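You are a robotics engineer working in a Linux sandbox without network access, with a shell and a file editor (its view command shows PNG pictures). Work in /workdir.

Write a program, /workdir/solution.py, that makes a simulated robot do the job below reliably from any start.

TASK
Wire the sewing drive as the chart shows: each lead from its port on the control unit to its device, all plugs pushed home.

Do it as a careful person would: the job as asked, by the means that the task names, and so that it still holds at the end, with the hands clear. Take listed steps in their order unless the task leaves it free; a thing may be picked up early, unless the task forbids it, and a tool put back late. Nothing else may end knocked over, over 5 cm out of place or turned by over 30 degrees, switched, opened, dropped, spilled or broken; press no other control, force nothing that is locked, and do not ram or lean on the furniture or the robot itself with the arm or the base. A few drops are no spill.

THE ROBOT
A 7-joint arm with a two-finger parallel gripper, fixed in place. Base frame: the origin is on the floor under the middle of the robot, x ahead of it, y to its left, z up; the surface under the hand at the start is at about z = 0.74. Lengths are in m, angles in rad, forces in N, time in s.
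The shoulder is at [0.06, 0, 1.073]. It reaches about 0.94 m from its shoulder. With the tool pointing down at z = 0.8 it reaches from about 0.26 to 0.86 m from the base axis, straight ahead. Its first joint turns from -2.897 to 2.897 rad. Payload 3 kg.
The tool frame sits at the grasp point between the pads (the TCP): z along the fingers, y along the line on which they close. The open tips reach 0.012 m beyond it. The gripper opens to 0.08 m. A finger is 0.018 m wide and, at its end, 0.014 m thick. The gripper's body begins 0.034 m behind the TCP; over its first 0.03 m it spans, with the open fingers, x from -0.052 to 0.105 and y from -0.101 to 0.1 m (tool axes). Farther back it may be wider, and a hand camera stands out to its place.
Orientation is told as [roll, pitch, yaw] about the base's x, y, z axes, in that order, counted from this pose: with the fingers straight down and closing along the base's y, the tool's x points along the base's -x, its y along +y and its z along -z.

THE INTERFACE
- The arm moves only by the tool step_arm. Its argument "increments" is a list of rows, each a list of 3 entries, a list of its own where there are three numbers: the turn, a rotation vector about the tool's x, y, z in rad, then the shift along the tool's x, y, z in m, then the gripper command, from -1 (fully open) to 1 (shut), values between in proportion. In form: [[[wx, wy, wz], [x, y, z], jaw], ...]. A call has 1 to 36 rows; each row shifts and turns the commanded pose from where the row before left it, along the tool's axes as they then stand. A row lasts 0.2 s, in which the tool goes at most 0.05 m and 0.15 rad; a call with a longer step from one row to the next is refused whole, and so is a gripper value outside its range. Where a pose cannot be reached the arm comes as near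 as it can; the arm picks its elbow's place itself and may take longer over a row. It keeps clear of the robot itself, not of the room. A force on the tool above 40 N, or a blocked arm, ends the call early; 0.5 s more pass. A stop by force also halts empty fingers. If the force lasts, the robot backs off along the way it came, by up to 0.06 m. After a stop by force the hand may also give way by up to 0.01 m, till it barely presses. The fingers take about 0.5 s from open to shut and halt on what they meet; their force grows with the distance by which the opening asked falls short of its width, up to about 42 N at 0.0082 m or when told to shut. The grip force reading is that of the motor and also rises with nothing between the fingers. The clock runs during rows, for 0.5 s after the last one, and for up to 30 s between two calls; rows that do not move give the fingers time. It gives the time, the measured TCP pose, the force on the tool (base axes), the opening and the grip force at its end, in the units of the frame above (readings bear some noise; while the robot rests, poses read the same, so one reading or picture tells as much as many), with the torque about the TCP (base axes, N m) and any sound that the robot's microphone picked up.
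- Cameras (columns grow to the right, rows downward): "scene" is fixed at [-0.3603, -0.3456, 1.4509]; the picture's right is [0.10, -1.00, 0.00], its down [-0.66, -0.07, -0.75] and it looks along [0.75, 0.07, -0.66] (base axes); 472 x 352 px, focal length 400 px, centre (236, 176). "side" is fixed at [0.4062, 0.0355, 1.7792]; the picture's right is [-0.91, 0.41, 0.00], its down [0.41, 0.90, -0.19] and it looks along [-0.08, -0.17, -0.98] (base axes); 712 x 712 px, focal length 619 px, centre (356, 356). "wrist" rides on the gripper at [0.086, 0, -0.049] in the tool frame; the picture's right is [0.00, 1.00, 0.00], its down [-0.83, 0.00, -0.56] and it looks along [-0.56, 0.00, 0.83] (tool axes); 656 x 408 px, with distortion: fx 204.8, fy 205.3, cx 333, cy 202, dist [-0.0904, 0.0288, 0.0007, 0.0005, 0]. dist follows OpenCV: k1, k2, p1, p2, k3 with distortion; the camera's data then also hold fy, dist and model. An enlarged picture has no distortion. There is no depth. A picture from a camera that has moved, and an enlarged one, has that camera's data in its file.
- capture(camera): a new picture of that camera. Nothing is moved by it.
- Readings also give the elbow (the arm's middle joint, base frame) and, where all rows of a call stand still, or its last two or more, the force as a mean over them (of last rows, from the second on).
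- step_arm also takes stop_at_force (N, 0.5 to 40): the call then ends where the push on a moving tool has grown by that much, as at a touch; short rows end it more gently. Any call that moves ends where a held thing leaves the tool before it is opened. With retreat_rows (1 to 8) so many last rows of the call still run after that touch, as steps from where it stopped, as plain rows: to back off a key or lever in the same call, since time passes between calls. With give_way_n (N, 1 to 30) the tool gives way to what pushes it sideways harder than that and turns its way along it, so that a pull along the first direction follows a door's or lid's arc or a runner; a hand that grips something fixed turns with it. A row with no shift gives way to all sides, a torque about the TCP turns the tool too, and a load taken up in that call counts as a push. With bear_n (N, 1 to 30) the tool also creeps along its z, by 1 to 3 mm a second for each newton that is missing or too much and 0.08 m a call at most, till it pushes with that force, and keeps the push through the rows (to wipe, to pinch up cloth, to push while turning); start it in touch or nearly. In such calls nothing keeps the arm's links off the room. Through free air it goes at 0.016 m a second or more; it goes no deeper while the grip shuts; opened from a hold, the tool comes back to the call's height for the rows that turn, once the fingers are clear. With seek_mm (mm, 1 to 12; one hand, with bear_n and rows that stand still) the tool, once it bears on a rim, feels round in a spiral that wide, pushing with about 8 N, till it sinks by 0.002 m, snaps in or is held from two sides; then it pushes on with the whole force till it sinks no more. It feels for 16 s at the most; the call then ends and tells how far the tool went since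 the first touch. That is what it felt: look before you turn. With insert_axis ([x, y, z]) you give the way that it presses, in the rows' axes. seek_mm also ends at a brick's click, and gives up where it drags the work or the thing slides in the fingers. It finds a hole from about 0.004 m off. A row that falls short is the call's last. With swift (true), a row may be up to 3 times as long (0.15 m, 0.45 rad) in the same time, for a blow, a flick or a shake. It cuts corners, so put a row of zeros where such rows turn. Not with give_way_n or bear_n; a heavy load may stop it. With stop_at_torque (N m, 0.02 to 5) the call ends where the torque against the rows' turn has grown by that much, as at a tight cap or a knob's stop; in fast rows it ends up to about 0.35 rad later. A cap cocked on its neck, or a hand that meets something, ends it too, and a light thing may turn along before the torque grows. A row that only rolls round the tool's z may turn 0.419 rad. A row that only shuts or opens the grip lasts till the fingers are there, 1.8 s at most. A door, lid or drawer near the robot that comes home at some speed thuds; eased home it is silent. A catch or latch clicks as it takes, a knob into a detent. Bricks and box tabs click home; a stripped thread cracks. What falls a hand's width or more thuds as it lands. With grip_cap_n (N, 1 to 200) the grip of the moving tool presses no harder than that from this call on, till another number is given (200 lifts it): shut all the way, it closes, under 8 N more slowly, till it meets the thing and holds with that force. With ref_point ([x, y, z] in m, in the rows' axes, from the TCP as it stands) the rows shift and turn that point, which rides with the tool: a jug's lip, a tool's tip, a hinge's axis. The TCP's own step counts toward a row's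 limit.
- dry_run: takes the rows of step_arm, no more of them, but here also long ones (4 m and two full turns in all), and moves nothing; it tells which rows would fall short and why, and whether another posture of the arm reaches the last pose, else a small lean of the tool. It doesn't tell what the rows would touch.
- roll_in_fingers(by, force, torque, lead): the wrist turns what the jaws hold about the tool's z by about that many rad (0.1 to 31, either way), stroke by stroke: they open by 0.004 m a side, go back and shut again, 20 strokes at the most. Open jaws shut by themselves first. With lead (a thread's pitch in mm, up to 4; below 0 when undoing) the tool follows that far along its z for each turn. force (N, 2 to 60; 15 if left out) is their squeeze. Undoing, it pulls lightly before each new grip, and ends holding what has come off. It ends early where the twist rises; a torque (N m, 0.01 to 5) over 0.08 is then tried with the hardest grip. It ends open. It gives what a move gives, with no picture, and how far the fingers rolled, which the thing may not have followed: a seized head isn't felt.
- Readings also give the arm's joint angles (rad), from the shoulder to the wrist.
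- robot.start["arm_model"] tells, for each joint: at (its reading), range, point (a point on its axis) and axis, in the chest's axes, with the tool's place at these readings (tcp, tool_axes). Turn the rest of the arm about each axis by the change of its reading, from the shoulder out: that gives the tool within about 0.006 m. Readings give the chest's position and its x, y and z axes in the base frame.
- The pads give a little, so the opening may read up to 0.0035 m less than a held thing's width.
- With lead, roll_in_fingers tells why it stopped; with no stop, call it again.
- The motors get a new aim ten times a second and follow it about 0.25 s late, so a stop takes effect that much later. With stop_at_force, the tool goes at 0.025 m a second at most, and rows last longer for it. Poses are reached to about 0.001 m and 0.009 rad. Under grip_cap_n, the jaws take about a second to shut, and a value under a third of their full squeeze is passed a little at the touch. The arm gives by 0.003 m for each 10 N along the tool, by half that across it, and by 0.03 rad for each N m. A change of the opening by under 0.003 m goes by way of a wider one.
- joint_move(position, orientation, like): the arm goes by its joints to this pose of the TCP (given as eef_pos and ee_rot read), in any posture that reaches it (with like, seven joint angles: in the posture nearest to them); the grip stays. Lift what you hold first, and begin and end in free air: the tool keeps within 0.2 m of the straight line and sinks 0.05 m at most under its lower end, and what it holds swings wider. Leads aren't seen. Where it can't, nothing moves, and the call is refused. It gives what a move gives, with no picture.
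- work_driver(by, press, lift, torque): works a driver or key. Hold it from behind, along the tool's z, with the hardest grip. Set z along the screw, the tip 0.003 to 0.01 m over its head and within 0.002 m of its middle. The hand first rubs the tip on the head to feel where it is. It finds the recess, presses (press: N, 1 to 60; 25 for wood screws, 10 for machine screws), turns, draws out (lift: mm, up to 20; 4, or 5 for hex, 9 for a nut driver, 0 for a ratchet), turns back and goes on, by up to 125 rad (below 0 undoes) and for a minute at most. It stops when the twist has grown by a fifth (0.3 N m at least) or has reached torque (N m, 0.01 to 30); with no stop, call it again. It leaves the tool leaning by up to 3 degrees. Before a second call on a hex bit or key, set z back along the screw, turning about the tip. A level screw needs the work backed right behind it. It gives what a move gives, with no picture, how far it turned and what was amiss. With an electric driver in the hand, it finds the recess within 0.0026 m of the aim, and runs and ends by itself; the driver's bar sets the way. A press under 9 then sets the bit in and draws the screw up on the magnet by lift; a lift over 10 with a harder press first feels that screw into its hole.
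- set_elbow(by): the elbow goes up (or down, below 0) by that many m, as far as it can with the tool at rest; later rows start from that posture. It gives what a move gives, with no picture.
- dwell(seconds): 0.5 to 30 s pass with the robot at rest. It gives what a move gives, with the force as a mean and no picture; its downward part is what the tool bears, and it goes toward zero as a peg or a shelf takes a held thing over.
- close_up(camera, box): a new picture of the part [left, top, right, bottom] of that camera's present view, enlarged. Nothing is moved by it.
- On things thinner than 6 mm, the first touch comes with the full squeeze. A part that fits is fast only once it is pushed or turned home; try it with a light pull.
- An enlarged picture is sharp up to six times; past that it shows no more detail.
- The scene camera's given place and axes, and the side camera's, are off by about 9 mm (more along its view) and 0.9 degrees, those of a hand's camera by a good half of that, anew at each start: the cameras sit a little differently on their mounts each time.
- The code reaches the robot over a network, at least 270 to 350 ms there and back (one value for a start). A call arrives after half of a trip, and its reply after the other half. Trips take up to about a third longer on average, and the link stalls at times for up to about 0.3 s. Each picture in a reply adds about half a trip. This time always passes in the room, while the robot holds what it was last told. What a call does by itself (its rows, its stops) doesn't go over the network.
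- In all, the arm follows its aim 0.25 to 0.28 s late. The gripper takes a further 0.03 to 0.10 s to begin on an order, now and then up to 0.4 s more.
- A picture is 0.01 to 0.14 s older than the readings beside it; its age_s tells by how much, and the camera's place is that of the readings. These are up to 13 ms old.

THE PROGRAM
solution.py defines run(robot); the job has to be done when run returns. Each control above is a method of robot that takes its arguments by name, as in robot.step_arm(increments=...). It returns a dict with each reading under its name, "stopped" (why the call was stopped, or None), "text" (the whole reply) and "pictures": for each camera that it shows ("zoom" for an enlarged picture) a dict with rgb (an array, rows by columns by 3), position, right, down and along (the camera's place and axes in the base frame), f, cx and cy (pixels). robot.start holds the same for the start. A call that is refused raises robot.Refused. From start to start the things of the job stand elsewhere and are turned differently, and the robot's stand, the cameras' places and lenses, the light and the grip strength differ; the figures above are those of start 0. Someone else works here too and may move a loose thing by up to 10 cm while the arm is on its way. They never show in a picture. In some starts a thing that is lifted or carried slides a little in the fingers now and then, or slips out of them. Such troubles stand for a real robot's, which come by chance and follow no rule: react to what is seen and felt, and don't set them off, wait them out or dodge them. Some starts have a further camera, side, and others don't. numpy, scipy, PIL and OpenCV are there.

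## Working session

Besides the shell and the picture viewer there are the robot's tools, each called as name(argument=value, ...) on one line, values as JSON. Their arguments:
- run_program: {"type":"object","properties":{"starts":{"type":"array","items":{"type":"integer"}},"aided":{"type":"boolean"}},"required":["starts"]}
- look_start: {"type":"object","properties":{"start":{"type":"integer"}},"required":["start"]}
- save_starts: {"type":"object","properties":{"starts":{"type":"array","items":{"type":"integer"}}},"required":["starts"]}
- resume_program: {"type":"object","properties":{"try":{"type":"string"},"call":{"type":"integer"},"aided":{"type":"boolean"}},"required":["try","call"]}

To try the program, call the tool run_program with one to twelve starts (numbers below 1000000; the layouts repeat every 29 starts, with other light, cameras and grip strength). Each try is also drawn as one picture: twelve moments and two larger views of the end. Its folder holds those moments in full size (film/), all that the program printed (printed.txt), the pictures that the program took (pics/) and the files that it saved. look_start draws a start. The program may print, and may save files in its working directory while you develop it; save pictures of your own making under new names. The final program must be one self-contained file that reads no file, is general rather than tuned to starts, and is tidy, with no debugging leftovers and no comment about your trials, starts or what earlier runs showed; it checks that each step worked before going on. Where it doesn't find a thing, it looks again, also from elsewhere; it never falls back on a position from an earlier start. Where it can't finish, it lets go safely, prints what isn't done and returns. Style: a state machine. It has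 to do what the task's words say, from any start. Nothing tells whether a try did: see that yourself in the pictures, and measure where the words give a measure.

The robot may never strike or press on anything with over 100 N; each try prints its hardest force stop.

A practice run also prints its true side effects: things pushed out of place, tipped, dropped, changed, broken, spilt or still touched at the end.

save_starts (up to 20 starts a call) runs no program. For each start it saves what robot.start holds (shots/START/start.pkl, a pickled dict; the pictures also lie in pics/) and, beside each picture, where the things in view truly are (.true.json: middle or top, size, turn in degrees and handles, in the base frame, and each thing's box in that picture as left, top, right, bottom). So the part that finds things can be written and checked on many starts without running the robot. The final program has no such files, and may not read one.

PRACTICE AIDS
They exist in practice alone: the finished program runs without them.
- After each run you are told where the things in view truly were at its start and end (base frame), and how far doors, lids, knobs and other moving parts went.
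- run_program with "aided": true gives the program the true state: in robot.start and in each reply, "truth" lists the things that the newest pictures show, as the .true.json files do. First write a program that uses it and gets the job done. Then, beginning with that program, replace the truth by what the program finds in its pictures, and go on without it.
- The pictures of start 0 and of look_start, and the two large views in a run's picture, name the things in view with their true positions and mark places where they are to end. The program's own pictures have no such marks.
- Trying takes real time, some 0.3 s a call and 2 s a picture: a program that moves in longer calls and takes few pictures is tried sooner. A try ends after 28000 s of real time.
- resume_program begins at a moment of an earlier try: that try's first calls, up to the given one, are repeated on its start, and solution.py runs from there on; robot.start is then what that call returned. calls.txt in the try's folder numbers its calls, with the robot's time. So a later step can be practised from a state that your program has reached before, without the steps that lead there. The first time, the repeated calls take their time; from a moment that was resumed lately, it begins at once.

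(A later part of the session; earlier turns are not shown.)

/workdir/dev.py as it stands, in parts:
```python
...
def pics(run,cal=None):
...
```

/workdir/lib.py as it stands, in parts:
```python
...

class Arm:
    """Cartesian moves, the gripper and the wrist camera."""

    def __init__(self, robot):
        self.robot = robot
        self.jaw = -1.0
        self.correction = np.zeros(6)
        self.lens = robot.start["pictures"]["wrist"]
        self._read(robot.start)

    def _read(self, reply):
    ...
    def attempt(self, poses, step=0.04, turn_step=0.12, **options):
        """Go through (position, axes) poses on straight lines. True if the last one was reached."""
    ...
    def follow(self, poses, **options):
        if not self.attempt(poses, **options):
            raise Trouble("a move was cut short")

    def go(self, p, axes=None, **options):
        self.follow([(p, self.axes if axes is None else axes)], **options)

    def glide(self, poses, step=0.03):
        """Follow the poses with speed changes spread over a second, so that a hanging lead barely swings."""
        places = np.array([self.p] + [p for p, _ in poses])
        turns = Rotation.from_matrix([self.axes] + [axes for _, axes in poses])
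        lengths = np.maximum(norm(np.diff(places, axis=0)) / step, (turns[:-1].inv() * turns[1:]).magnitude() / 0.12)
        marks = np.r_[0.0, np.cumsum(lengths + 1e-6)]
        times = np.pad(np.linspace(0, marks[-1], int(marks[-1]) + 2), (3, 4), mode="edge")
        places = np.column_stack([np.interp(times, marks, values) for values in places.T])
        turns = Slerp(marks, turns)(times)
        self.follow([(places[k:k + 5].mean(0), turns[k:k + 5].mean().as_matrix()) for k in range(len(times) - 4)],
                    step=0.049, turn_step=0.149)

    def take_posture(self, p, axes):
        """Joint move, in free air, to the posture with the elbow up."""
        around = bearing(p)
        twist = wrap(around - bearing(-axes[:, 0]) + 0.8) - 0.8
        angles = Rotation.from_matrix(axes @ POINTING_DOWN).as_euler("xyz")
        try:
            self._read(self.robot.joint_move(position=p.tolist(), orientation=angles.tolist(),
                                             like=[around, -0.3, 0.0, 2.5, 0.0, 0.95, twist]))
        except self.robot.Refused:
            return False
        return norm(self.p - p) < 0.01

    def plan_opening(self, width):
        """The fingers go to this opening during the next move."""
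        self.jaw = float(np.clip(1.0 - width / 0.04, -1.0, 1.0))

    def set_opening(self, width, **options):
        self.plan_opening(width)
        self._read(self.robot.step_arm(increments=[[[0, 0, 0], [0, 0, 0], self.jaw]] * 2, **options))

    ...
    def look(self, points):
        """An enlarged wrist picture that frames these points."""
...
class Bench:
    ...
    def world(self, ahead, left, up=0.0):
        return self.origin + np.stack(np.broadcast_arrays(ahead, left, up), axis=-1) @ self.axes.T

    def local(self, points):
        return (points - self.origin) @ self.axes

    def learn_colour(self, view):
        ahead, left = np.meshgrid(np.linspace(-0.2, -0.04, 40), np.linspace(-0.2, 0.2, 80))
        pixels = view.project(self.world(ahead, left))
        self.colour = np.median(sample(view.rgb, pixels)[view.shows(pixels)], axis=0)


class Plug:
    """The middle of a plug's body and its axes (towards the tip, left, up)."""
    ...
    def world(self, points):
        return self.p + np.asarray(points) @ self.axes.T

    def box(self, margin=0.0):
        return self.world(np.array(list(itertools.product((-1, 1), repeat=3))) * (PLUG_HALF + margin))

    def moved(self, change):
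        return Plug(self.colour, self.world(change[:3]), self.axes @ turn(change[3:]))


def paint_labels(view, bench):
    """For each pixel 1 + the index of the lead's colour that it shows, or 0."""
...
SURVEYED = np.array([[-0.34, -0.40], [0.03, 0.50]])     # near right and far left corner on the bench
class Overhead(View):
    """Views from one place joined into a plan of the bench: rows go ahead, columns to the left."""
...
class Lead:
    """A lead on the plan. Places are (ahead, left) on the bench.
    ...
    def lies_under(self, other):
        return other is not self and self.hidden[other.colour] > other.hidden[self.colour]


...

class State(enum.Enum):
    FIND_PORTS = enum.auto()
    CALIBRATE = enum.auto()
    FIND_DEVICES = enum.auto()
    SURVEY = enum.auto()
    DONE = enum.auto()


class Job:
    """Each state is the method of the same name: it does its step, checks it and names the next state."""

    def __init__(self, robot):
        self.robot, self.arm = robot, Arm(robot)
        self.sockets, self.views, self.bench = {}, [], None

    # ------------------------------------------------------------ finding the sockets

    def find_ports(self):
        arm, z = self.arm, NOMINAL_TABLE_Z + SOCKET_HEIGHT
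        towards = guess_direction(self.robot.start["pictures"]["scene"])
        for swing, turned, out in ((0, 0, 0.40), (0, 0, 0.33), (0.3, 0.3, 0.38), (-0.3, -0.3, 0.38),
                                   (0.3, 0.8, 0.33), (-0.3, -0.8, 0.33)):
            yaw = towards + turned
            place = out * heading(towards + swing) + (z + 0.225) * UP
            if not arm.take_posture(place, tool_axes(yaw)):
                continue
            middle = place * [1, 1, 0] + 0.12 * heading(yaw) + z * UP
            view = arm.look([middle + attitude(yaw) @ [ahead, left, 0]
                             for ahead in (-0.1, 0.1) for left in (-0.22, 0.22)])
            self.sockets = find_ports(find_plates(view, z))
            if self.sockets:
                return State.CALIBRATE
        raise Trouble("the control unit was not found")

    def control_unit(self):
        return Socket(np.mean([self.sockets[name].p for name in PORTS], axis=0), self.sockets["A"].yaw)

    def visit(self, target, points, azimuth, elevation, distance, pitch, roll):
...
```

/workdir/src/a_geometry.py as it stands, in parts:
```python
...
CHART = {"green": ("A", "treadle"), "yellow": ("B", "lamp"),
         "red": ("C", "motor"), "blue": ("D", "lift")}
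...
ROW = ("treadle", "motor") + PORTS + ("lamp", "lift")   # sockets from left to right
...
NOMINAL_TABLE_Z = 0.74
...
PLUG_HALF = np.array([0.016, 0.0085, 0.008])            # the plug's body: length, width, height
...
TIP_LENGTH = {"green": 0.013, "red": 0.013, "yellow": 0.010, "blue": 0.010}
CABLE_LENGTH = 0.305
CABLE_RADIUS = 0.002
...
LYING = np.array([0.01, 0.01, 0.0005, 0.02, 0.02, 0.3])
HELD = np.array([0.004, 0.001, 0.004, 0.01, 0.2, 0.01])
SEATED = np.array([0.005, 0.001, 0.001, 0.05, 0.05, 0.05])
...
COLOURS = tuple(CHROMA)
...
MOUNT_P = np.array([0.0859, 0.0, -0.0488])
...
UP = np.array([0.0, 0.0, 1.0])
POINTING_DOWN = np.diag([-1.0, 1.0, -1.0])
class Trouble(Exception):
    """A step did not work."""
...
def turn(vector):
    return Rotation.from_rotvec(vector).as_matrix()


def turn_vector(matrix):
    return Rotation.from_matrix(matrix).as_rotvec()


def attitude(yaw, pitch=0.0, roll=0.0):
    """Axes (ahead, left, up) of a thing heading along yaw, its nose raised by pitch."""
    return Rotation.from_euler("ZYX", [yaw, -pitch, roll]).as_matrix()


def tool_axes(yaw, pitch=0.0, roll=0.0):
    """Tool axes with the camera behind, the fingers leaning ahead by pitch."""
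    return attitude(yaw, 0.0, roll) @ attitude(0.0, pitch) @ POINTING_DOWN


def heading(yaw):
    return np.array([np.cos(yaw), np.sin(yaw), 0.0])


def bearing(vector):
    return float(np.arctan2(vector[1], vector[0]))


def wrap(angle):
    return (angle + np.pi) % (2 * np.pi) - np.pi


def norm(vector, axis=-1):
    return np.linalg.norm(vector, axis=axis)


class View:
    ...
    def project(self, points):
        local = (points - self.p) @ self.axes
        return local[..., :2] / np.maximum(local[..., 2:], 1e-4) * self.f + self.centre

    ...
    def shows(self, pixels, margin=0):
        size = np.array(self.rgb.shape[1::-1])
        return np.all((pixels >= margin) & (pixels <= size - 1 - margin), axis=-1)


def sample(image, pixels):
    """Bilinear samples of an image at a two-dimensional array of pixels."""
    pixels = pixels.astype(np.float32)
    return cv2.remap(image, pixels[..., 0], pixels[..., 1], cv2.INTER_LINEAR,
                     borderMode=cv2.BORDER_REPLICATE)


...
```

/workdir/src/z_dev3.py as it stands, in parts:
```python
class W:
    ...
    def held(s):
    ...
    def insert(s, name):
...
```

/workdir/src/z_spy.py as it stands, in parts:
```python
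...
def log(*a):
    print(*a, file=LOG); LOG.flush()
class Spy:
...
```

View /workdir/v/a.jpg

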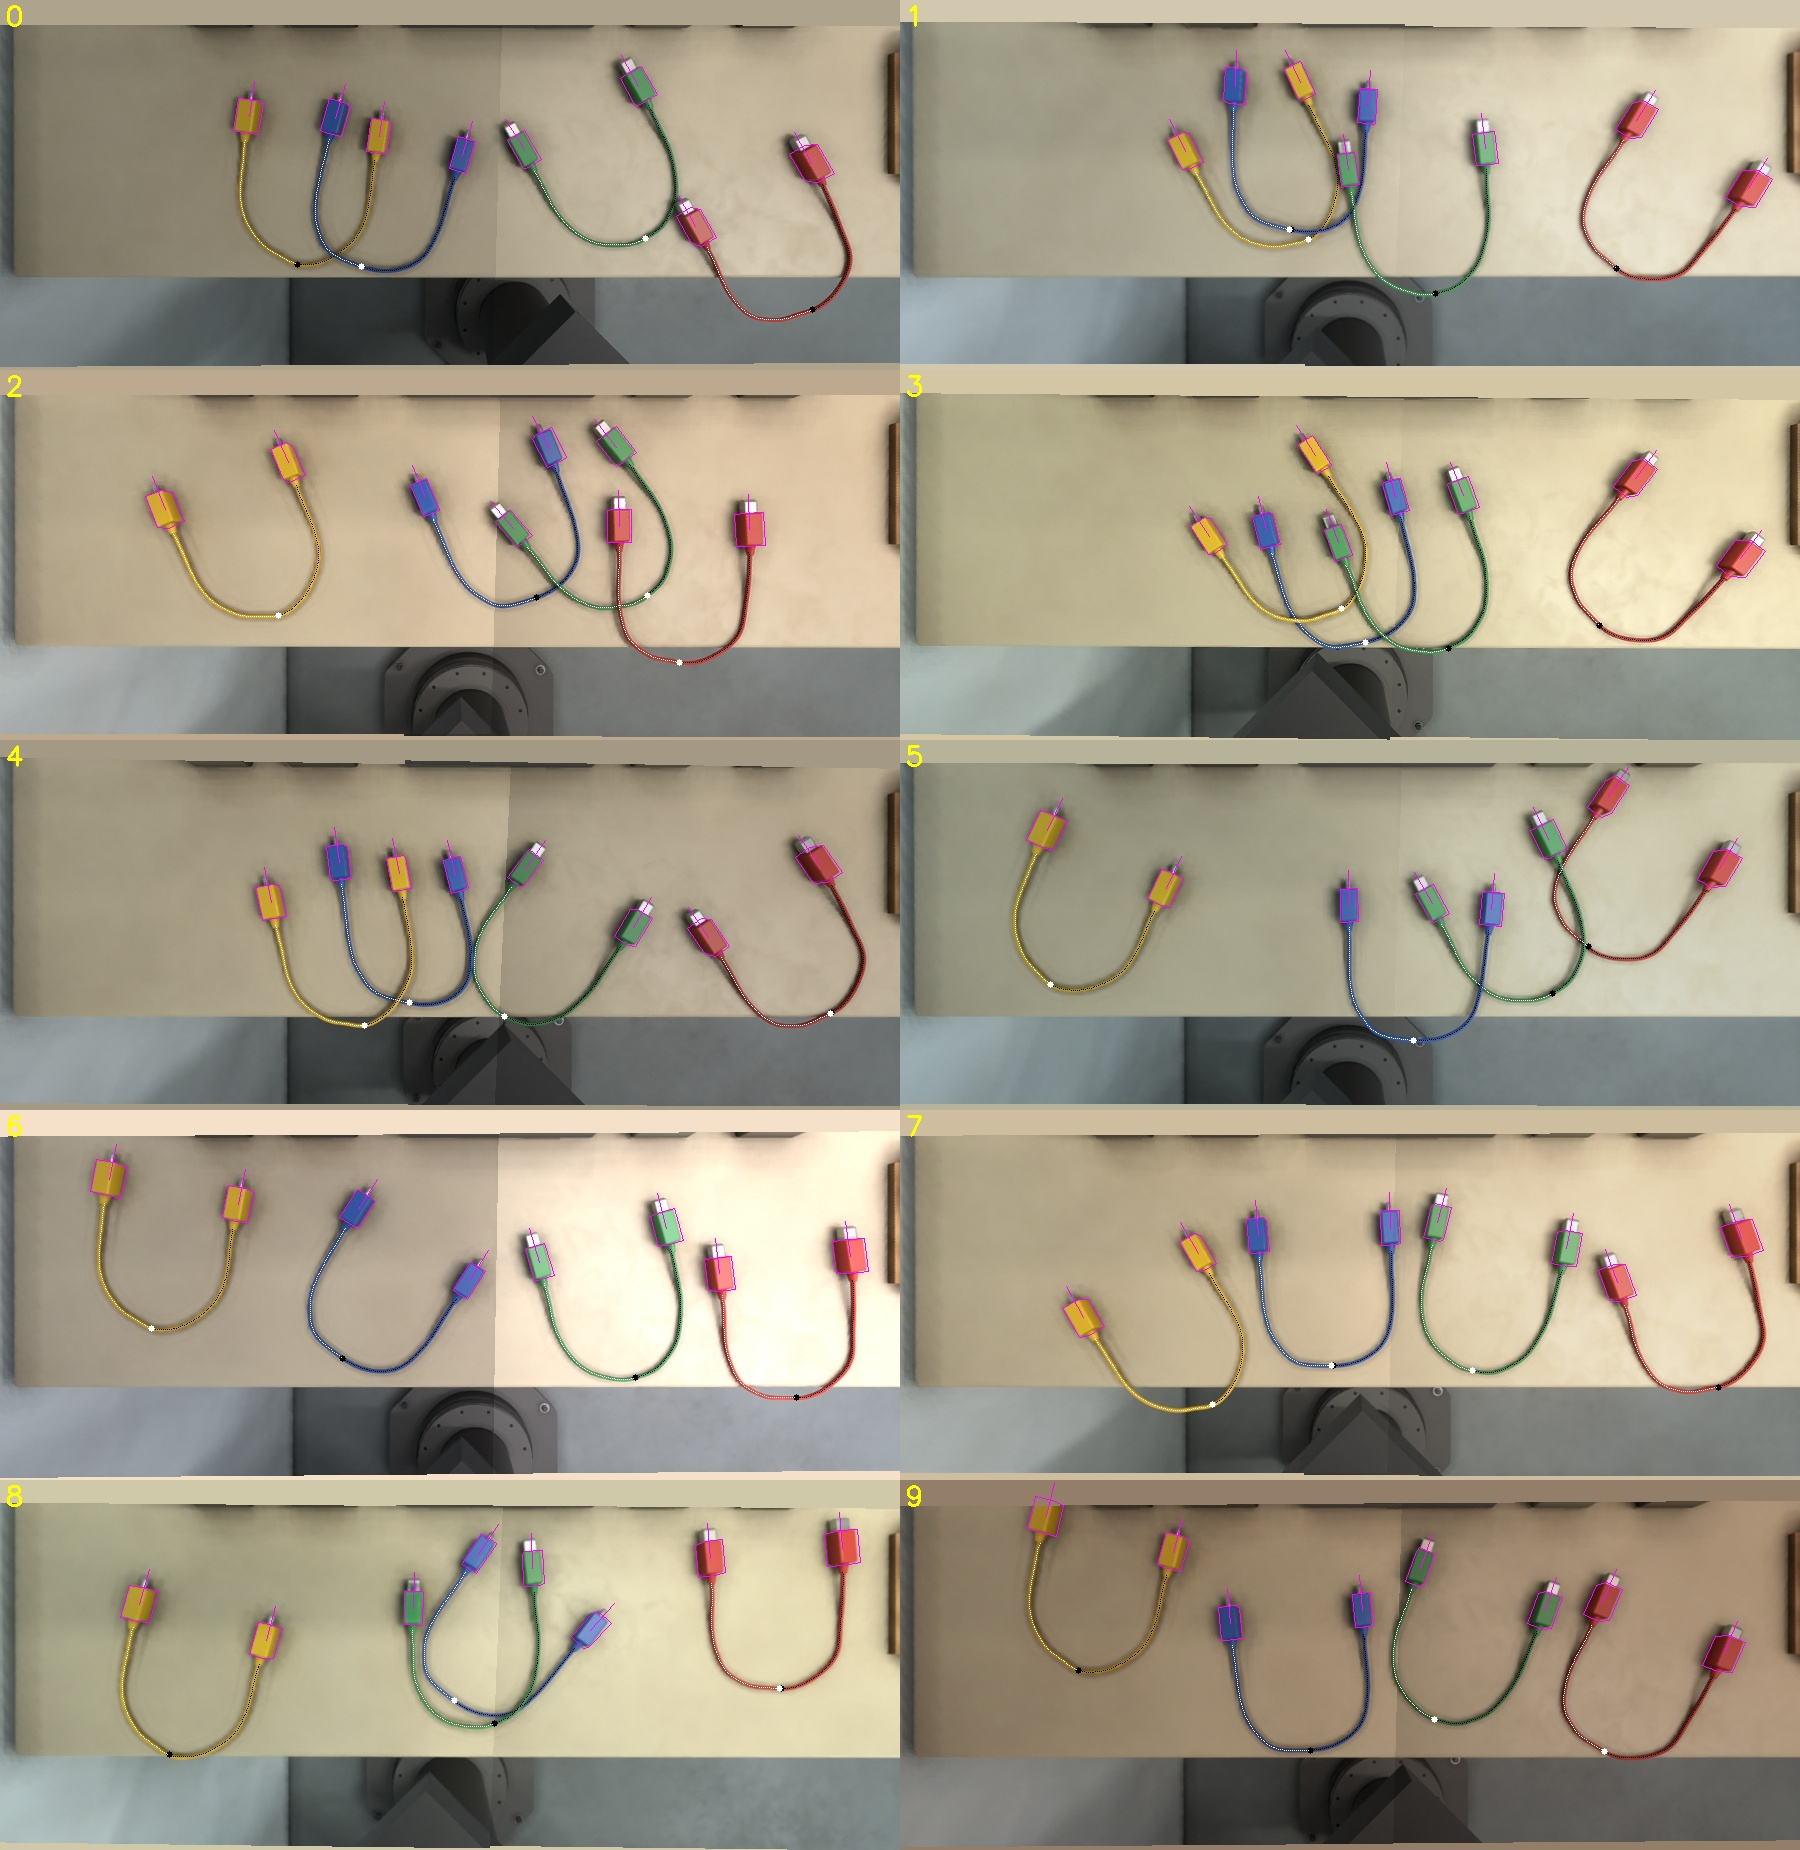

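```bash
cd /workdir && sed -i 's/^CABLE_LENGTH = 0.305/CABLE_LENGTH = 0.30/' src/a_geometry.py && cat > src/f_plans.py <<'EOF'


# ---------------------------------------------------------------- choosing grips and places

# Room that the hand keeps out of, on the bench: front, right end, left end, top.
KEEP_OUT = np.array([[0.0, -0.31, 0.31, 0.072],     # the control unit and the devices
                     [0.03, -0.23, 0.22, 0.145],    # the motor and the lamp's neck
                     [-0.16, -1.0, -0.36, 0.03],    # the work beside the drive
                     [0.0, -1.0, -0.36, 0.062],
                     [-1.0, 0.49, 1.0, 1.0]])       # beyond the bench's left end
BENCH_FRONT = -0.25

# Points on the fingers, the gripper's body and the camera, in the tool frame.
HAND = np.array([(x, y, z) for xs, half, z in (((-0.009, 0.009), 0.03, 0.012), ((-0.02, 0.02), 0.1, -0.034),
                                               ((-0.032, 0.032), 0.104, -0.06), ((-0.054,), 0.02, -0.059),
                                               ((0.096, 0.118), 0.015, -0.042))
                 for x in xs for y in np.linspace(-half, half, 9)])

PINCH_HEIGHT = 0.0125
GRIP_HEIGHT = 0.017
GRIP_PITCH = 0.1

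# Leads are laid side by side, their bends on one line, in the order of their devices.
BEND_LINE = -0.215
LAID_HALF_WIDTH = 0.06
BEND_RADIUS = 0.055
SLOTS = dict(zip(sorted(CHART, key=lambda colour: ROW.index(CHART[colour][1])), (0.275, 0.08, -0.11, -0.265)))
SPOTS = tuple(SLOTS.values()) + (0.405, 0.34, 0.175, 0.0, -0.05, -0.19)

Handle = collections.namedtuple("Handle", "place yaw offset")


def hand_is_clear(bench, p, axes, margin=0.003):
    ahead, left, up = bench.local(p + HAND @ axes.T).T[..., None]
    front, right_end, left_end, top = (KEEP_OUT + margin * np.array([-1, -1, 1, 1])).T
    return not np.any((ahead > front) & (left > right_end) & (left < left_end) & (up < top))


def crowding(places, middle, yaw, half_size):
    """How many of the places lie in a rectangle."""
    return int(np.all(np.abs((places - middle) @ attitude(yaw)[:2, :2]) < half_size, axis=1).sum())


def choose_handle(bench, lead, crowd):
    """Where to pinch a lead's cable: near its middle, in reach, with room for the fingers. May be None."""
    choices = []
    for k in range(4, len(lead.line) - 4):
        handle = Handle(lead.line[k], bearing(lead.line[k + 4] - lead.line[k - 4]), lead.offsets[k])
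        pose = bench.world(*handle.place, PINCH_HEIGHT), tool_axes(bench.yaw + handle.yaw)
        if abs(handle.offset) < 0.12 and in_reach(*pose) and hand_is_clear(bench, *pose):
            in_the_way = crowding(crowd, handle.place, handle.yaw, [0.012, 0.025])
            overhang = max(0.0, BENCH_FRONT - handle.place[0])
            choices.append((abs(handle.offset) + 0.02 * np.sqrt(in_the_way) + overhang, k, handle))
    return min(choices)[2] if choices else None


def choose_grip(bench, plug, crowd):
    """The tool pose that takes a lying plug with the hand clear of all else, or None."""
    p = plug.world([-0.002, 0, 0]) * [1, 1, 0] + (bench.z + GRIP_HEIGHT) * UP
    for skew in (0.0, 0.15, -0.15, 0.3, -0.3):
        axes = tool_axes(plug.yaw + skew, GRIP_PITCH)
        if (in_reach(p, axes) and hand_is_clear(bench, p, axes)
                and crowding(crowd, bench.local(p)[:2], plug.yaw + skew - bench.yaw, [0.01, 0.024]) < 5):
            return p, axes
    return None


def lifting_path(bench, lead, handle):
    """Tool poses that raise a pinched lead till it hangs over its plugs, without dragging them."""
    towards = np.minimum(lead.ends.mean(0), [-0.04, max(SPOTS)]) - handle.place
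    stretch = 1 + abs(handle.offset) / 0.22
    return [eased(bench.world(*(handle.place + share * towards), height * stretch), tool_axes(bench.yaw + handle.yaw))
            for share, height in ((0.1, 0.07), (0.3, 0.14), (0.6, 0.19), (0.8, 0.26))]


def laying_path(bench, spot, offset):
    """Tool poses that set a hanging lead's plugs down and draw the cable back, so that they lie flat."""
    arc = np.clip(offset / BEND_RADIUS, -np.pi / 2, np.pi / 2)
    rest = np.array([BEND_LINE + BEND_RADIUS * (1 - np.cos(arc) - abs(arc)) + abs(offset),
                     spot + BEND_RADIUS * np.sin(arc)])
    twist = -np.clip(9.3 * offset, -0.9, 0.9)
    poses = []
    for ahead, height, hang in ((0.125, 0.26, 1), (0.119, 0.19, 1), (0.068, 0.15, 0.6), (0.026, 0.08, 0.2),
                                (0.0, 0.025, 0)):
        place = rest + attitude(twist)[:2, :2] @ [ahead + 0.3 * hang * abs(offset), -0.7 * hang * offset]
        poses.append(eased(bench.world(place[0], min(place[1], max(SPOTS)), height + hang * abs(offset)),
                           tool_axes(bench.yaw + np.pi / 2 + twist)))
    return poses


def plan_carries(leads, ready, movable, taken):
    """The cheapest series of (lead, spot) that leaves each lead ready in its slot, or None.

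    A carry costs more if the lead lies under another, or is laid over one or over a taken span."""
    spans = [(lead.places[:, 1].min(), lead.places[:, 1].max()) for lead in leads]
    unmoved = np.inf

    def left_to_do(layout):
        return sum(spot != SLOTS[lead.colour] and not (spot == unmoved and lead in ready)
                   for lead, spot in zip(leads, layout))

    def price(layout, k, goal):
        cost, others = 1.0, list(taken)
        for j, spot in enumerate(layout):
            if j != k:
                others.append(spans[j] if spot == unmoved else (spot - LAID_HALF_WIDTH, spot + LAID_HALF_WIDTH))
                cost += 4 * (spot == layout[k] == unmoved and leads[k].lies_under(leads[j]))
        return cost + 60 * sum(max(0.0, min(high, goal + LAID_HALF_WIDTH) - max(low, goal - LAID_HALF_WIDTH))
                               for low, high in others)

    queue, seen = [(0, 0.0, (unmoved,) * len(leads), ())], set()
    while queue:
        _, cost, layout, carries = heapq.heappop(queue)
        if not left_to_do(layout):
            return [(leads[k], spot) for k, spot in carries]
        if layout not in seen:
            seen.add(layout)
            for k, goal in itertools.product(range(len(leads)), SPOTS):
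                after = layout[:k] + (goal,) + layout[k + 1:]
                if leads[k] in movable and after not in seen:
                    total = cost + price(layout, k, goal)
                    heapq.heappush(queue, (total + left_to_do(after), total, after, carries + ((k, goal),)))
    return None
EOF
python - <<'EOF'
s=open('/workdir/src/b_arm.py').read()
s=s.replace('''class Arm:
    """Cartesian''','''SHOULDER = np.array([0.06, 0.0, 1.073])
WRIST_HEIGHT = 0.21             # of the wrist over the TCP, with the fingers straight down
WRIST_OFFSET = 0.088
FOLDED_REACH = 0.21             # from the shoulder to the wrist, with the elbow bent all the way
TWIST_MIDDLE, TWIST_RANGE = 0.8, 2.65


def twist_of(p, axes):
    """The tool's heading counted from the arm's own, within the last joint's turn."""
    return wrap(bearing(-axes[:, 0]) - bearing(p - SHOULDER) - TWIST_MIDDLE) + TWIST_MIDDLE


def shortfall(p):
    """By how much a place is too near to the robot for upright fingers."""
    rise = min(abs(p[2] + WRIST_HEIGHT - SHOULDER[2]), FOLDED_REACH)
    return WRIST_OFFSET + np.sqrt(FOLDED_REACH ** 2 - rise ** 2) - norm((p - SHOULDER)[:2])


def in_reach(p, axes):
    return shortfall(p) <= 0 and abs(twist_of(p, axes) - TWIST_MIDDLE) < TWIST_RANGE


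def eased(p, axes):
    """The pose with the wrist leaning away from the robot as far as the arm needs it."""
    lean = np.clip(shortfall(p) / WRIST_HEIGHT, 0.0, 0.25)
    return p, turn(lean * heading(bearing(p - SHOULDER) + np.pi / 2)) @ axes


def halfway(start, end):
    """The pose between two, turned the way round that the last joint allows."""
    p = (start[0] + end[0]) / 2
    return eased(p, tool_axes(bearing(p - SHOULDER) + (twist_of(*start) + twist_of(*end)) / 2))


class Arm:
    """Cartesian''')
s=s.replace('''        around = bearing(p)
        twist = wrap(around - bearing(-axes[:, 0]) + 0.8) - 0.8
        angles = Rotation.from_matrix(axes @ POINTING_DOWN).as_euler("xyz")
        try:
            self._read(self.robot.joint_move(position=p.tolist(), orientation=angles.tolist(),
                                             like=[around, -0.3, 0.0, 2.5, 0.0, 0.95, twist]))
''','''        angles = Rotation.from_matrix(axes @ POINTING_DOWN).as_euler("xyz")
        like = [bearing(p - SHOULDER), -0.3, 0.0, 2.5, 0.0, 0.95, -twist_of(p, axes)]
        try:
            self._read(self.robot.joint_move(position=p.tolist(), orientation=angles.tolist(), like=like))
''')
s=s.replace('''    def glide(self''','''    def travel(self, *poses):
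        """Follow poses of which the first may be turned far from the present one."""
        self.follow([halfway((self.p, self.axes), poses[0]), *poses])

    def glide(self''')
open('/workdir/src/b_arm.py','w').write(s)

s=open('/workdir/src/g_job.py').read()
s=s.replace('''    SURVEY = enum.auto()
    DONE = enum.auto()
''','''    SURVEY = enum.auto()
    CHOOSE = enum.auto()
    PINCH_CABLE = enum.auto()
    CARRY_LEAD = enum.auto()
    GRASP_PLUG = enum.auto()
    ALIGN_PLUG = enum.auto()
    ENTER_SOCKET = enum.auto()
    PUSH_HOME = enum.auto()
    CHECK_PLUG = enum.auto()
    INSPECT = enum.auto()
    RECOVER = enum.auto()
    DONE = enum.auto()
''')
s=s.replace('''        self.sockets, self.views, self.bench = {}, [], None
''','''        self.sockets, self.views, self.bench = {}, [], None
        self.seated = {}            # socket -> the plug that was seen home in it
        self.leads = {}             # colour -> the lead as last surveyed
        self.awkward = set()        # colours of leads whose plugs could not be taken as they lie
        self.lead = self.handle = self.spot = None
        self.plug = self.target = self.held = None
        self.troubles = 0

    def run(self):
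        state = State.FIND_PORTS
        for _ in range(MAX_STEPS):
            state = self.step(state)
            if state is State.DONE or self.troubles > MAX_TROUBLES:
                break
        self.finish()

    def step(self, state):
        try:
            return getattr(self, state.name.lower())()
        except (Trouble, self.robot.Refused) as trouble:
            print("%s: %s" % (state.name, trouble))
            self.troubles += 1
            return State.RECOVER
''')
s=s.replace('''class State(enum.Enum):''','''MAX_STEPS = 300
MAX_TROUBLES = 20


class State(enum.Enum):''')
s+='''
    # ------------------------------------------------------------ deciding what comes next

    def survey(self):
        """Look down on the whole bench; if a lead is missed, look again from elsewhere."""
        arm, bench = self.arm, self.bench
        arm.plan_opening(0.08)
        (near, right), (far, left) = SURVEYED
        for side in (0.05, -0.1, 0.2):
            axes = tool_axes(bench.yaw, -0.35)
            p = bench.world(-0.14, side, 0.42) - axes @ MOUNT_P
            arm.travel((p, axes))
            if abs(arm.joints[2]) > 0.5 or abs(arm.joints[4]) > 0.7:
                arm.take_posture(p, axes)
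            views = [arm.look([bench.world(ahead, across) for ahead in (near, far) for across in span])
                     for span in ((right, side + 0.02), (side - 0.02, left))]
            if bench.colour is None:
                bench.learn_colour(views[0])
            plan = Overhead(views, bench, self.seated.values())
            self.leads = {colour: Lead(plan, bench, colour) for colour in COLOURS}
            if all(len(lead.line) or not self.open_sockets(colour) for colour, lead in self.leads.items()):
                break
        return State.CHOOSE

    def open_sockets(self, colour):
        """The lead's sockets that are still empty, the device first."""
        return [name for name in CHART[colour][::-1] if name not in self.seated]

    def crowd(self, lead):
        """Places taken up by everything but this lead."""
        return np.vstack([other.places for other in self.leads.values() if other is not lead]
                         + [self.bench.local(plug.box())[:, :2] for plug in self.seated.values()])

    def is_ready(self, lead):
        """The lead lies free in its slot, and both plugs can be taken."""
        bench, plugs = self.bench, lead.plugs
        return (lead.colour not in self.awkward and len(plugs) == 2 and norm(plugs[0].p - plugs[1].p) > 0.036
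                and abs(lead.line[:, 1].mean() - SLOTS[lead.colour]) < 0.045
                and not any(lead.lies_under(other) for other in self.leads.values())
                and all(abs(wrap(plug.yaw - bench.yaw)) < 1.2 and choose_grip(bench, plug, self.crowd(lead))
                        for plug in plugs))

    def choose(self):
        """Finish a lead that is half connected; else sort the loose ones; else begin on the innermost."""
        for colour, lead in self.leads.items():
            if len(self.open_sockets(colour)) == 1:
                if not lead.plugs or not choose_grip(self.bench, lead.plugs[0], self.crowd(lead)):
                    raise Trouble("the free %s plug cannot be taken" % colour)
                self.lead, self.plug, self.target = lead, lead.plugs[0], self.open_sockets(colour)[0]
                return State.GRASP_PLUG
        if len(self.seated) == len(ROW):
            return State.INSPECT
        loose = [lead for colour, lead in self.leads.items() if self.open_sockets(colour) and len(lead.line)]
        if not loose:
            raise Trouble("a lead is not to be seen")
        handles = {lead: choose_handle(self.bench, lead, self.crowd(lead)) for lead in loose}
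        taken = [sorted(self.bench.local(self.sockets[name].p)[1] for name in CHART[colour])
                 for colour in COLOURS if not self.open_sockets(colour)]
        carries = plan_carries(loose, [lead for lead in loose if self.is_ready(lead)],
                               [lead for lead in loose if handles[lead]], taken)
        if carries is None:
            raise Trouble("a lead is out of reach")
        if carries:
            self.lead, self.spot = carries[0]
            self.handle = handles[self.lead]
            return State.PINCH_CABLE
        self.lead = min(loose, key=lambda lead: abs(SLOTS[lead.colour]))
        port, self.target = CHART[self.lead.colour]
        self.plug = self.lead.plugs[0 if ROW.index(self.target) < ROW.index(port) else 1]
        return State.GRASP_PLUG

    # ------------------------------------------------------------ sorting the leads

    def pinch_cable(self):
        arm, bench, lead, handle = self.arm, self.bench, self.lead, self.handle
        p, axes = bench.world(*handle.place), tool_axes(bench.yaw + handle.yaw)
        arm.plan_opening(0.018)
        arm.travel(eased(p + 0.16 * UP, axes), eased(p + 0.06 * UP, axes))
        view = arm.look(np.vstack([bench.world(*lead.line.T)] + [plug.box() for plug in lead.plugs]))
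        p = find_cable(view, bench, lead, p, bench.yaw + handle.yaw)
        if p is None:
            raise Trouble("the %s lead is no longer where it was" % lead.colour)
        arm.go(*eased(p + 0.032 * UP, axes))
        arm.attempt([(p + 0.004 * UP, axes)], step=0.001, stop_at_force=2.5)
        if arm.p[2] > bench.z + PINCH_HEIGHT + 0.003:
            raise Trouble("something lies under the fingers")
        arm.set_opening(0.0, grip_cap_n=15)
        if not 0.4 * CABLE_RADIUS < arm.width / 2 < 1.2 * CABLE_RADIUS:
            raise Trouble("the %s cable was missed" % lead.colour)
        return State.CARRY_LEAD

    def carry_lead(self):
        arm = self.arm
        lifting = lifting_path(self.bench, self.lead, self.handle)
        laying = laying_path(self.bench, self.spot, self.handle.offset)
        arm.glide(lifting, step=0.025)
        arm.glide([halfway(lifting[-1], laying[0]), laying[0]])
        arm.glide(laying[1:], step=0.02)
        arm.set_opening(0.022)
        arm.go(*eased(arm.p + 0.15 * UP, tool_axes(bearing(-arm.axes[:, 0]))))
        self.awkward.discard(self.lead.colour)
        return State.SURVEY

    # ------------------------------------------------------------ plugging in

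    def grasp_plug(self):
        arm, bench, crowd = self.arm, self.bench, self.crowd(self.lead)
        p, axes = choose_grip(bench, self.plug, crowd)
        arm.plan_opening(0.03)
        arm.travel(eased(p + 0.14 * UP, axes), eased(p + 0.045 * UP, axes))
        plug, met = fit_plug(arm.look(self.plug.box(0.012)), bench, self.plug, LYING, 0.004)
        grip = choose_grip(bench, plug, crowd)
        if met < 0.5 or grip is None:
            raise Trouble("the %s plug is no longer where it was" % plug.colour)
        p, axes = grip
        arm.go(p + 0.016 * UP, axes)
        self.awkward.add(plug.colour)
        arm.go(p, axes, step=0.002, stop_at_force=4)
        arm.set_opening(0.0, grip_cap_n=200)
        if not 0.0155 < arm.width < 0.018:
            raise Trouble("the %s plug was missed or lies on its side" % plug.colour)
        self.awkward.discard(plug.colour)
        self.held = Plug(plug.colour, (plug.p - arm.p) @ arm.axes * [1, 0, 1], tool_axes(0.0, GRIP_PITCH).T)
        return State.ALIGN_PLUG

    def plug_at(self, name, gap):
        """A socket's plug with its body this far before the plate."""
        colour = next(colour for colour, ends in CHART.items() if name in ends)
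        return Plug(colour, self.sockets[name].p - (PLUG_HALF[0] + gap) * self.bench.axes[:, 0], self.bench.axes)

    def tool_at(self, gap):
        """The tool pose that holds the plug in line with its socket at this gap."""
        plug = self.plug_at(self.target, gap)
        axes = plug.axes @ self.held.axes.T
        return plug.p - axes @ self.held.p, axes

    def held_plug(self):
        return Plug(self.held.colour, self.arm.p + self.arm.axes @ self.held.p, self.arm.axes @ self.held.axes)

    def gap(self):
        return (self.plug_at(self.target, 0.0).p - self.held_plug().p) @ self.bench.axes[:, 0]

    def look_at_held(self):
        """See how the plug sits in the fingers."""
        arm = self.arm

        def in_sight(points):
            x, y, _ = ((points - arm.p) @ arm.axes).T
            return (np.abs(y) < 0.0065) | (x > 0.010)

        view = arm.look(self.held_plug().box(0.008))
        for reach in (0.003, 0.008):
            plug, met = fit_plug(view, self.bench, self.held_plug(), HELD, reach, in_sight)
            if met > 0.6:
                self.held = Plug(plug.colour, (plug.p - arm.p) @ arm.axes, arm.axes.T @ plug.axes)
                return plug
        raise Trouble("the plug is not seen clearly in the fingers")

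    def align_plug(self):
        """Carry the plug before its socket and correct by sight till its tip is in line."""
        arm, tip = self.arm, TIP_LENGTH[self.held.colour]
        p, axes = self.tool_at(0.06)
        raised = arm.p * [1, 1, 0] + (p[2] + 0.022) * UP
        arm.follow([(raised, arm.axes), (p + 0.022 * UP, axes), self.tool_at(tip + 0.012)], step=0.02)
        for _ in range(5):
            plug = self.look_at_held()
            error = (plug.world([PLUG_HALF[0] + tip, 0, 0]) - self.sockets[self.target].p) @ self.bench.axes
            if error[0] > -0.005 and norm(error[1:]) < 0.0004:
                break
            if not hand_is_clear(self.bench, *self.tool_at(0.0), margin=0.0):
                raise Trouble("the plug has slid too far in the fingers")
            arm.go(*self.tool_at(tip + 0.003), step=0.005)
        return State.ENTER_SOCKET

    def enter_socket(self):
        """Push gently till the tip is in; if it meets the rim, feel for the hole."""
        arm, tip = self.arm, TIP_LENGTH[self.held.colour]
        arm.attempt([self.tool_at(tip - 0.005)], step=0.001, stop_at_force=8)
        if self.gap() > tip - 0.003:
            arm.feel(self.bench.axes[:, 0])
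        if self.gap() > tip - 0.003:
            raise Trouble("the %s plug does not enter %s" % (self.held.colour, self.target))
        return State.PUSH_HOME

    def push_home(self):
        arm = self.arm
        arm.attempt([(arm.p + (self.gap() + 0.004) * self.bench.axes[:, 0], arm.axes)], step=0.002, stop_at_force=20)
        arm.set_opening(0.026)
        self.held = None
        arm.go(arm.p + 0.04 * UP, step=0.02)
        return State.CHECK_PLUG

    def look_at_socket(self, name):
        """The plug that sticks in a socket, or None, and whether it is home."""
        home = self.plug_at(name, 0.0)
        view = self.arm.look(home.box(0.015))
        for gap in (0.0, 0.006):
            plug, met = fit_plug(view, self.bench, self.plug_at(name, gap), SEATED, 0.004)
            out, *aside = (home.p - plug.p) @ home.axes
            if met > 0.5 and norm(aside) < 0.002:
                return plug, out < 0.001
        return None, False

    def check_plug(self):
        plug, home = self.look_at_socket(self.target)
        if not home:
            raise Trouble("the plug is not home in %s" % self.target)
        self.seated[self.target] = plug
        self.arm.go(self.arm.p + 0.06 * UP - 0.04 * self.bench.axes[:, 0])
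        return State.SURVEY

    def inspect(self):
        """Look at every socket once more."""
        arm = self.arm
        arm.plan_opening(0.08)
        for name in ROW:
            arm.go(self.sockets[name].p + 0.09 * UP - 0.025 * self.bench.axes[:, 0], tool_axes(self.bench.yaw))
            if not self.look_at_socket(name)[1]:
                del self.seated[name]
                raise Trouble("the plug is no longer home in %s" % name)
        return State.DONE

    # ------------------------------------------------------------ when a step has failed

    def let_go(self):
        """Set down whatever is in the fingers, away from the sockets, and raise the hand."""
        arm, bench = self.arm, self.bench
        if bench is not None:
            ahead, left, up = bench.local(arm.p)
            if arm.jaw > 0.99 and arm.width > CABLE_RADIUS and up > GRIP_HEIGHT + 0.005:
                ahead = min(ahead, -0.08) if self.held else BEND_LINE
                arm.attempt([(bench.world(ahead, left, up), arm.axes)], step=0.01)
                arm.attempt([eased(bench.world(ahead, left, 0.022), tool_axes(bearing(-arm.axes[:, 0])))],
                            step=0.005, stop_at_force=8)
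        arm.set_opening(max(0.026, arm.width))
        self.held = None
        height = NOMINAL_TABLE_Z + 0.18 - arm.p[2]
        if height > 0:
            arm.attempt([eased(arm.p + height * UP, tool_axes(bearing(-arm.axes[:, 0])))], step=0.02)

    def recover(self):
        self.let_go()
        return State.FIND_PORTS if self.bench is None else State.SURVEY

    def finish(self):
        self.let_go()
        for colour in COLOURS:
            for name in self.open_sockets(colour):
                print("Not done: the %s lead is not plugged into %s." % (colour, name))


def run(robot):
    Job(robot).run()
'''
open('/workdir/src/g_job.py','w').write(s)

s=open('/workdir/src/b_arm.py').read()
s=s.replace('''    def take_posture(''','''    def feel(self, direction):
        """Bear on along a direction and feel round for a hole."""
        self._read(self.robot.step_arm(increments=[[[0, 0, 0], [0, 0, 0], self.jaw]] * 10, bear_n=12, seek_mm=3,
                                       insert_axis=(direction @ self.axes).tolist()))

    def take_posture(''')
open('/workdir/src/b_arm.py','w').write(s)

s=open('/workdir/src/e_leads.py').read()
s+='''

def find_cable(view, bench, lead, p, yaw):
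    """The point of a lead's cable next to p, where it heads along yaw; None if the lead has been moved."""
    own = (paint_labels(view, bench) == COLOURS.index(lead.colour) + 1).astype(np.float32)
    plugs = view.project(np.reshape([plug.p for plug in lead.plugs], (1, -1, 3)))
    if view.shows(plugs).sum() == 2 and sample(own, plugs).max() < 0.5:
        return None
    across, along = np.meshgrid(np.linspace(-0.009, 0.009, 37), np.linspace(-0.008, 0.008, 17))
    seen = sample(own, view.project(p + np.stack([along, across, 0 * along + CABLE_RADIUS], -1) @ attitude(yaw).T))
    if np.mean(seen.sum(1) > 4) < 0.8:
        return None
    return p + np.sum(seen * across) / seen.sum() * heading(yaw + np.pi / 2)
'''
open('/workdir/src/e_leads.py','w').write(s)
EOF
cat > src/z_dev5.py <<'EOF'
import traceback
_fit=fit_plug; _plan=plan_carries
JOB=None
def fit_plug(view,bench,guess,spread,reach,usable=None):
    p,met=_fit(view,bench,guess,spread,reach,usable)
    if not isinstance(view,Overhead):
        log('    fit',guess.colour,'met %.2f'%met,'at',(bench.local(p.p)*1e3).round(1),'d',((p.p-guess.p)@guess.axes*1e3).round(1),'rot',turn_vector(bench.axes.T@p.axes).round(3))
        T=[t for t in (JOB.robot.truth or []) if t['name']==guess.colour+' plug']
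        if T:
            t=min(T,key=lambda t:norm(np.array(t['centre'])-p.p)); log('      truth',(bench.local(np.array(t['centre']))*1e3).round(1),t['tilt'])
    return p,met
def plan_carries(leads,ready,movable,taken):
    r=_plan(leads,ready,movable,taken)
    log('    plan ready',[l.colour for l in ready],'stuck',[l.colour for l in leads if l not in movable],r and [(l.colour,s) for l,s in r]); return r
class Dev(Job):
    def step(s,state):
        log('STATE',state.name,s.robot.n)
        try: r=getattr(s,state.name.lower())()
        except (Trouble,s.robot.Refused) as e:
            log('TROUBLE',state.name,e); print('T',s.robot.n,state.name,e); s.troubles+=1; r=State.RECOVER
        b=s.bench
        if r is State.CHOOSE:
            pickle.dump(dict(cal=s.arm.correction, colour=b.colour, sockets={n:(k.p,k.yaw) for n,k in s.sockets.items()}), open('log.pkl','wb'))
            for c,L in s.leads.items():
                if s.open_sockets(c): log('    lead',c,[(*(b.local(p.p)[:2]*1e3).round().astype(int).tolist(),round(np.degrees(wrap(p.yaw-b.yaw)))) for p in L.plugs],'bend',len(L.line) and (L.line[np.argmin(np.abs(L.offsets))]*1e3).round().tolist(),'len',len(L.line)*2,{k:v for k,v in L.hidden.items() if k!=c})
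        if r is State.PINCH_CABLE: log('    carry',s.lead.colour,s.spot,'handle',s.handle.place.round(3),round(np.degrees(s.handle.yaw)),'s',round(s.handle.offset,3))
        if r is State.GRASP_PLUG: log('    take',s.plug.colour,s.target)
        if r in (State.PUSH_HOME,): log('    gap',round(s.gap()*1e3,1))
        return r
def run(robot):
    global JOB
    JOB=Dev(Spy(robot)); log('shoulder?')
    try: JOB.run()
    except Exception: log(traceback.format_exc()); raise
    log('END',len(JOB.seated),'troubles',JOB.troubles,'calls',JOB.robot.n); print('END',len(JOB.seated),JOB.troubles,JOB.robot.n)
EOF
sed -i 's/^MAX_TROUBLES = 20/MAX_TROUBLES = 4/' src/g_job.py
sh mk.sh z_dev5.py
cat > /tmp/pl.py <<'EOF'
import sys,time; sys.path.insert(0,'/workdir')
from dev import *
from lib import *
for i in sys.argv[1:]:
    run='runs/010_start'+i
    P=pics(run); b,S=bench(run)
    plan=Overhead([P[19],P[20]],b,[]); leads=[Lead(plan,b,c) for c in COLOURS]
    t=time.time()
    H={L:choose_handle(b,L,np.vstack([o.places for o in leads if o is not L])) for L in leads}
    r=plan_carries(leads,[],[L for L in leads if H[L]],[])
    print(i,round(time.time()-t,1),b.local(SHOULDER)[:2].round(2),[(L.colour[0],round(float(h.offset),3),round(np.degrees(h.yaw))) for L,h in H.items()],[(L.colour[0],s) for L,s in r])
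EOF
python /tmp/pl.py 0 1 2 3 4 5 6 7 8 9
```

```text
0 0.4 [-0.45 -0.06] [('g', -0.016, 132), ('y', -0.001, 77), ('r', -0.0, 114), ('b', 0.0, 73)] [('r', 0.405), ('b', -0.265), ('y', 0.08), ('g', 0.275), ('y', -0.11), ('r', 0.08)]
1 0.5 [-0.55  0.01] [('g', -0.001, 99), ('y', 0.104, 32), ('r', -0.0, 54), ('b', 0.073, 17)] [('g', 0.275), ('r', 0.405), ('b', -0.265), ('y', -0.11), ('r', 0.08)]
2 0.5 [-0.55 -0.04] [('g', 0.0, 128), ('y', 0.001, 104), ('r', 0.001, 85), ('b', -0.0, 111)] [('y', 0.405), ('r', -0.265), ('g', 0.275), ('b', -0.11), ('r', 0.08), ('b', -0.265), ('y', -0.11)]
3 0.4 [-0.5   0.01] [('g', -0.019, 127), ('y', 0.001, 120), ('r', -0.001, 49), ('b', -0.042, 138)] [('g', 0.275), ('y', -0.11), ('r', 0.405), ('b', -0.265), ('r', 0.08)]
4 0.5 [-0.5  -0.09] [('g', 0.002, 60), ('y', 0.0, 98), ('r', -0.001, 119), ('b', -0.014, 89)] [('g', 0.34), ('y', -0.11), ('g', 0.275), ('r', 0.405), ('b', -0.265), ('r', 0.08)]
5 0.5 [-0.55  0.01] [('g', -0.001, 118), ('y', 0.001, 57), ('r', -0.014, 67), ('b', 0.0, 87)] [('y', 0.405), ('b', 0.08), ('g', 0.275), ('r', -0.11), ('b', -0.265), ('r', 0.08), ('y', -0.11)]
6 0.4 [-0.55 -0.04] [('g', -0.001, 105), ('y', 0.0, 72), ('r', -0.0, 90), ('b', -0.001, 56)] [('y', 0.405), ('g', 0.275), ('y', -0.11), ('r', 0.405), ('b', -0.265), ('r', 0.08)]
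7 0.4 [-0.5  -0.04] [('g', 0.001, 77), ('y', 0.0, 114), ('r', -0.001, 105), ('b', 0.001, 90)] [('g', 0.405), ('y', -0.11), ('g', 0.275), ('r', 0.405), ('b', -0.265), ('r', 0.08)]
8 0.3 [-0.45  0.09] [('g', -0.028, 139), ('y', -0.001, 71), ('r', -0.001, 90), ('b', 0.119, -35)] [('y', 0.405), ('g', 0.275), ('b', -0.11), ('r', 0.08), ('b', -0.265), ('y', -0.11)]
9 0.5 [-0.5  -0.09] [('g', 0.001, 69), ('y', -0.001, 70), ('r', 0.0, 62), ('b', -0.0, 94)] [('y', 0.405), ('g', 0.275), ('r', -0.11), ('b', -0.265), ('r', 0.08), ('y', -0.11)]
```

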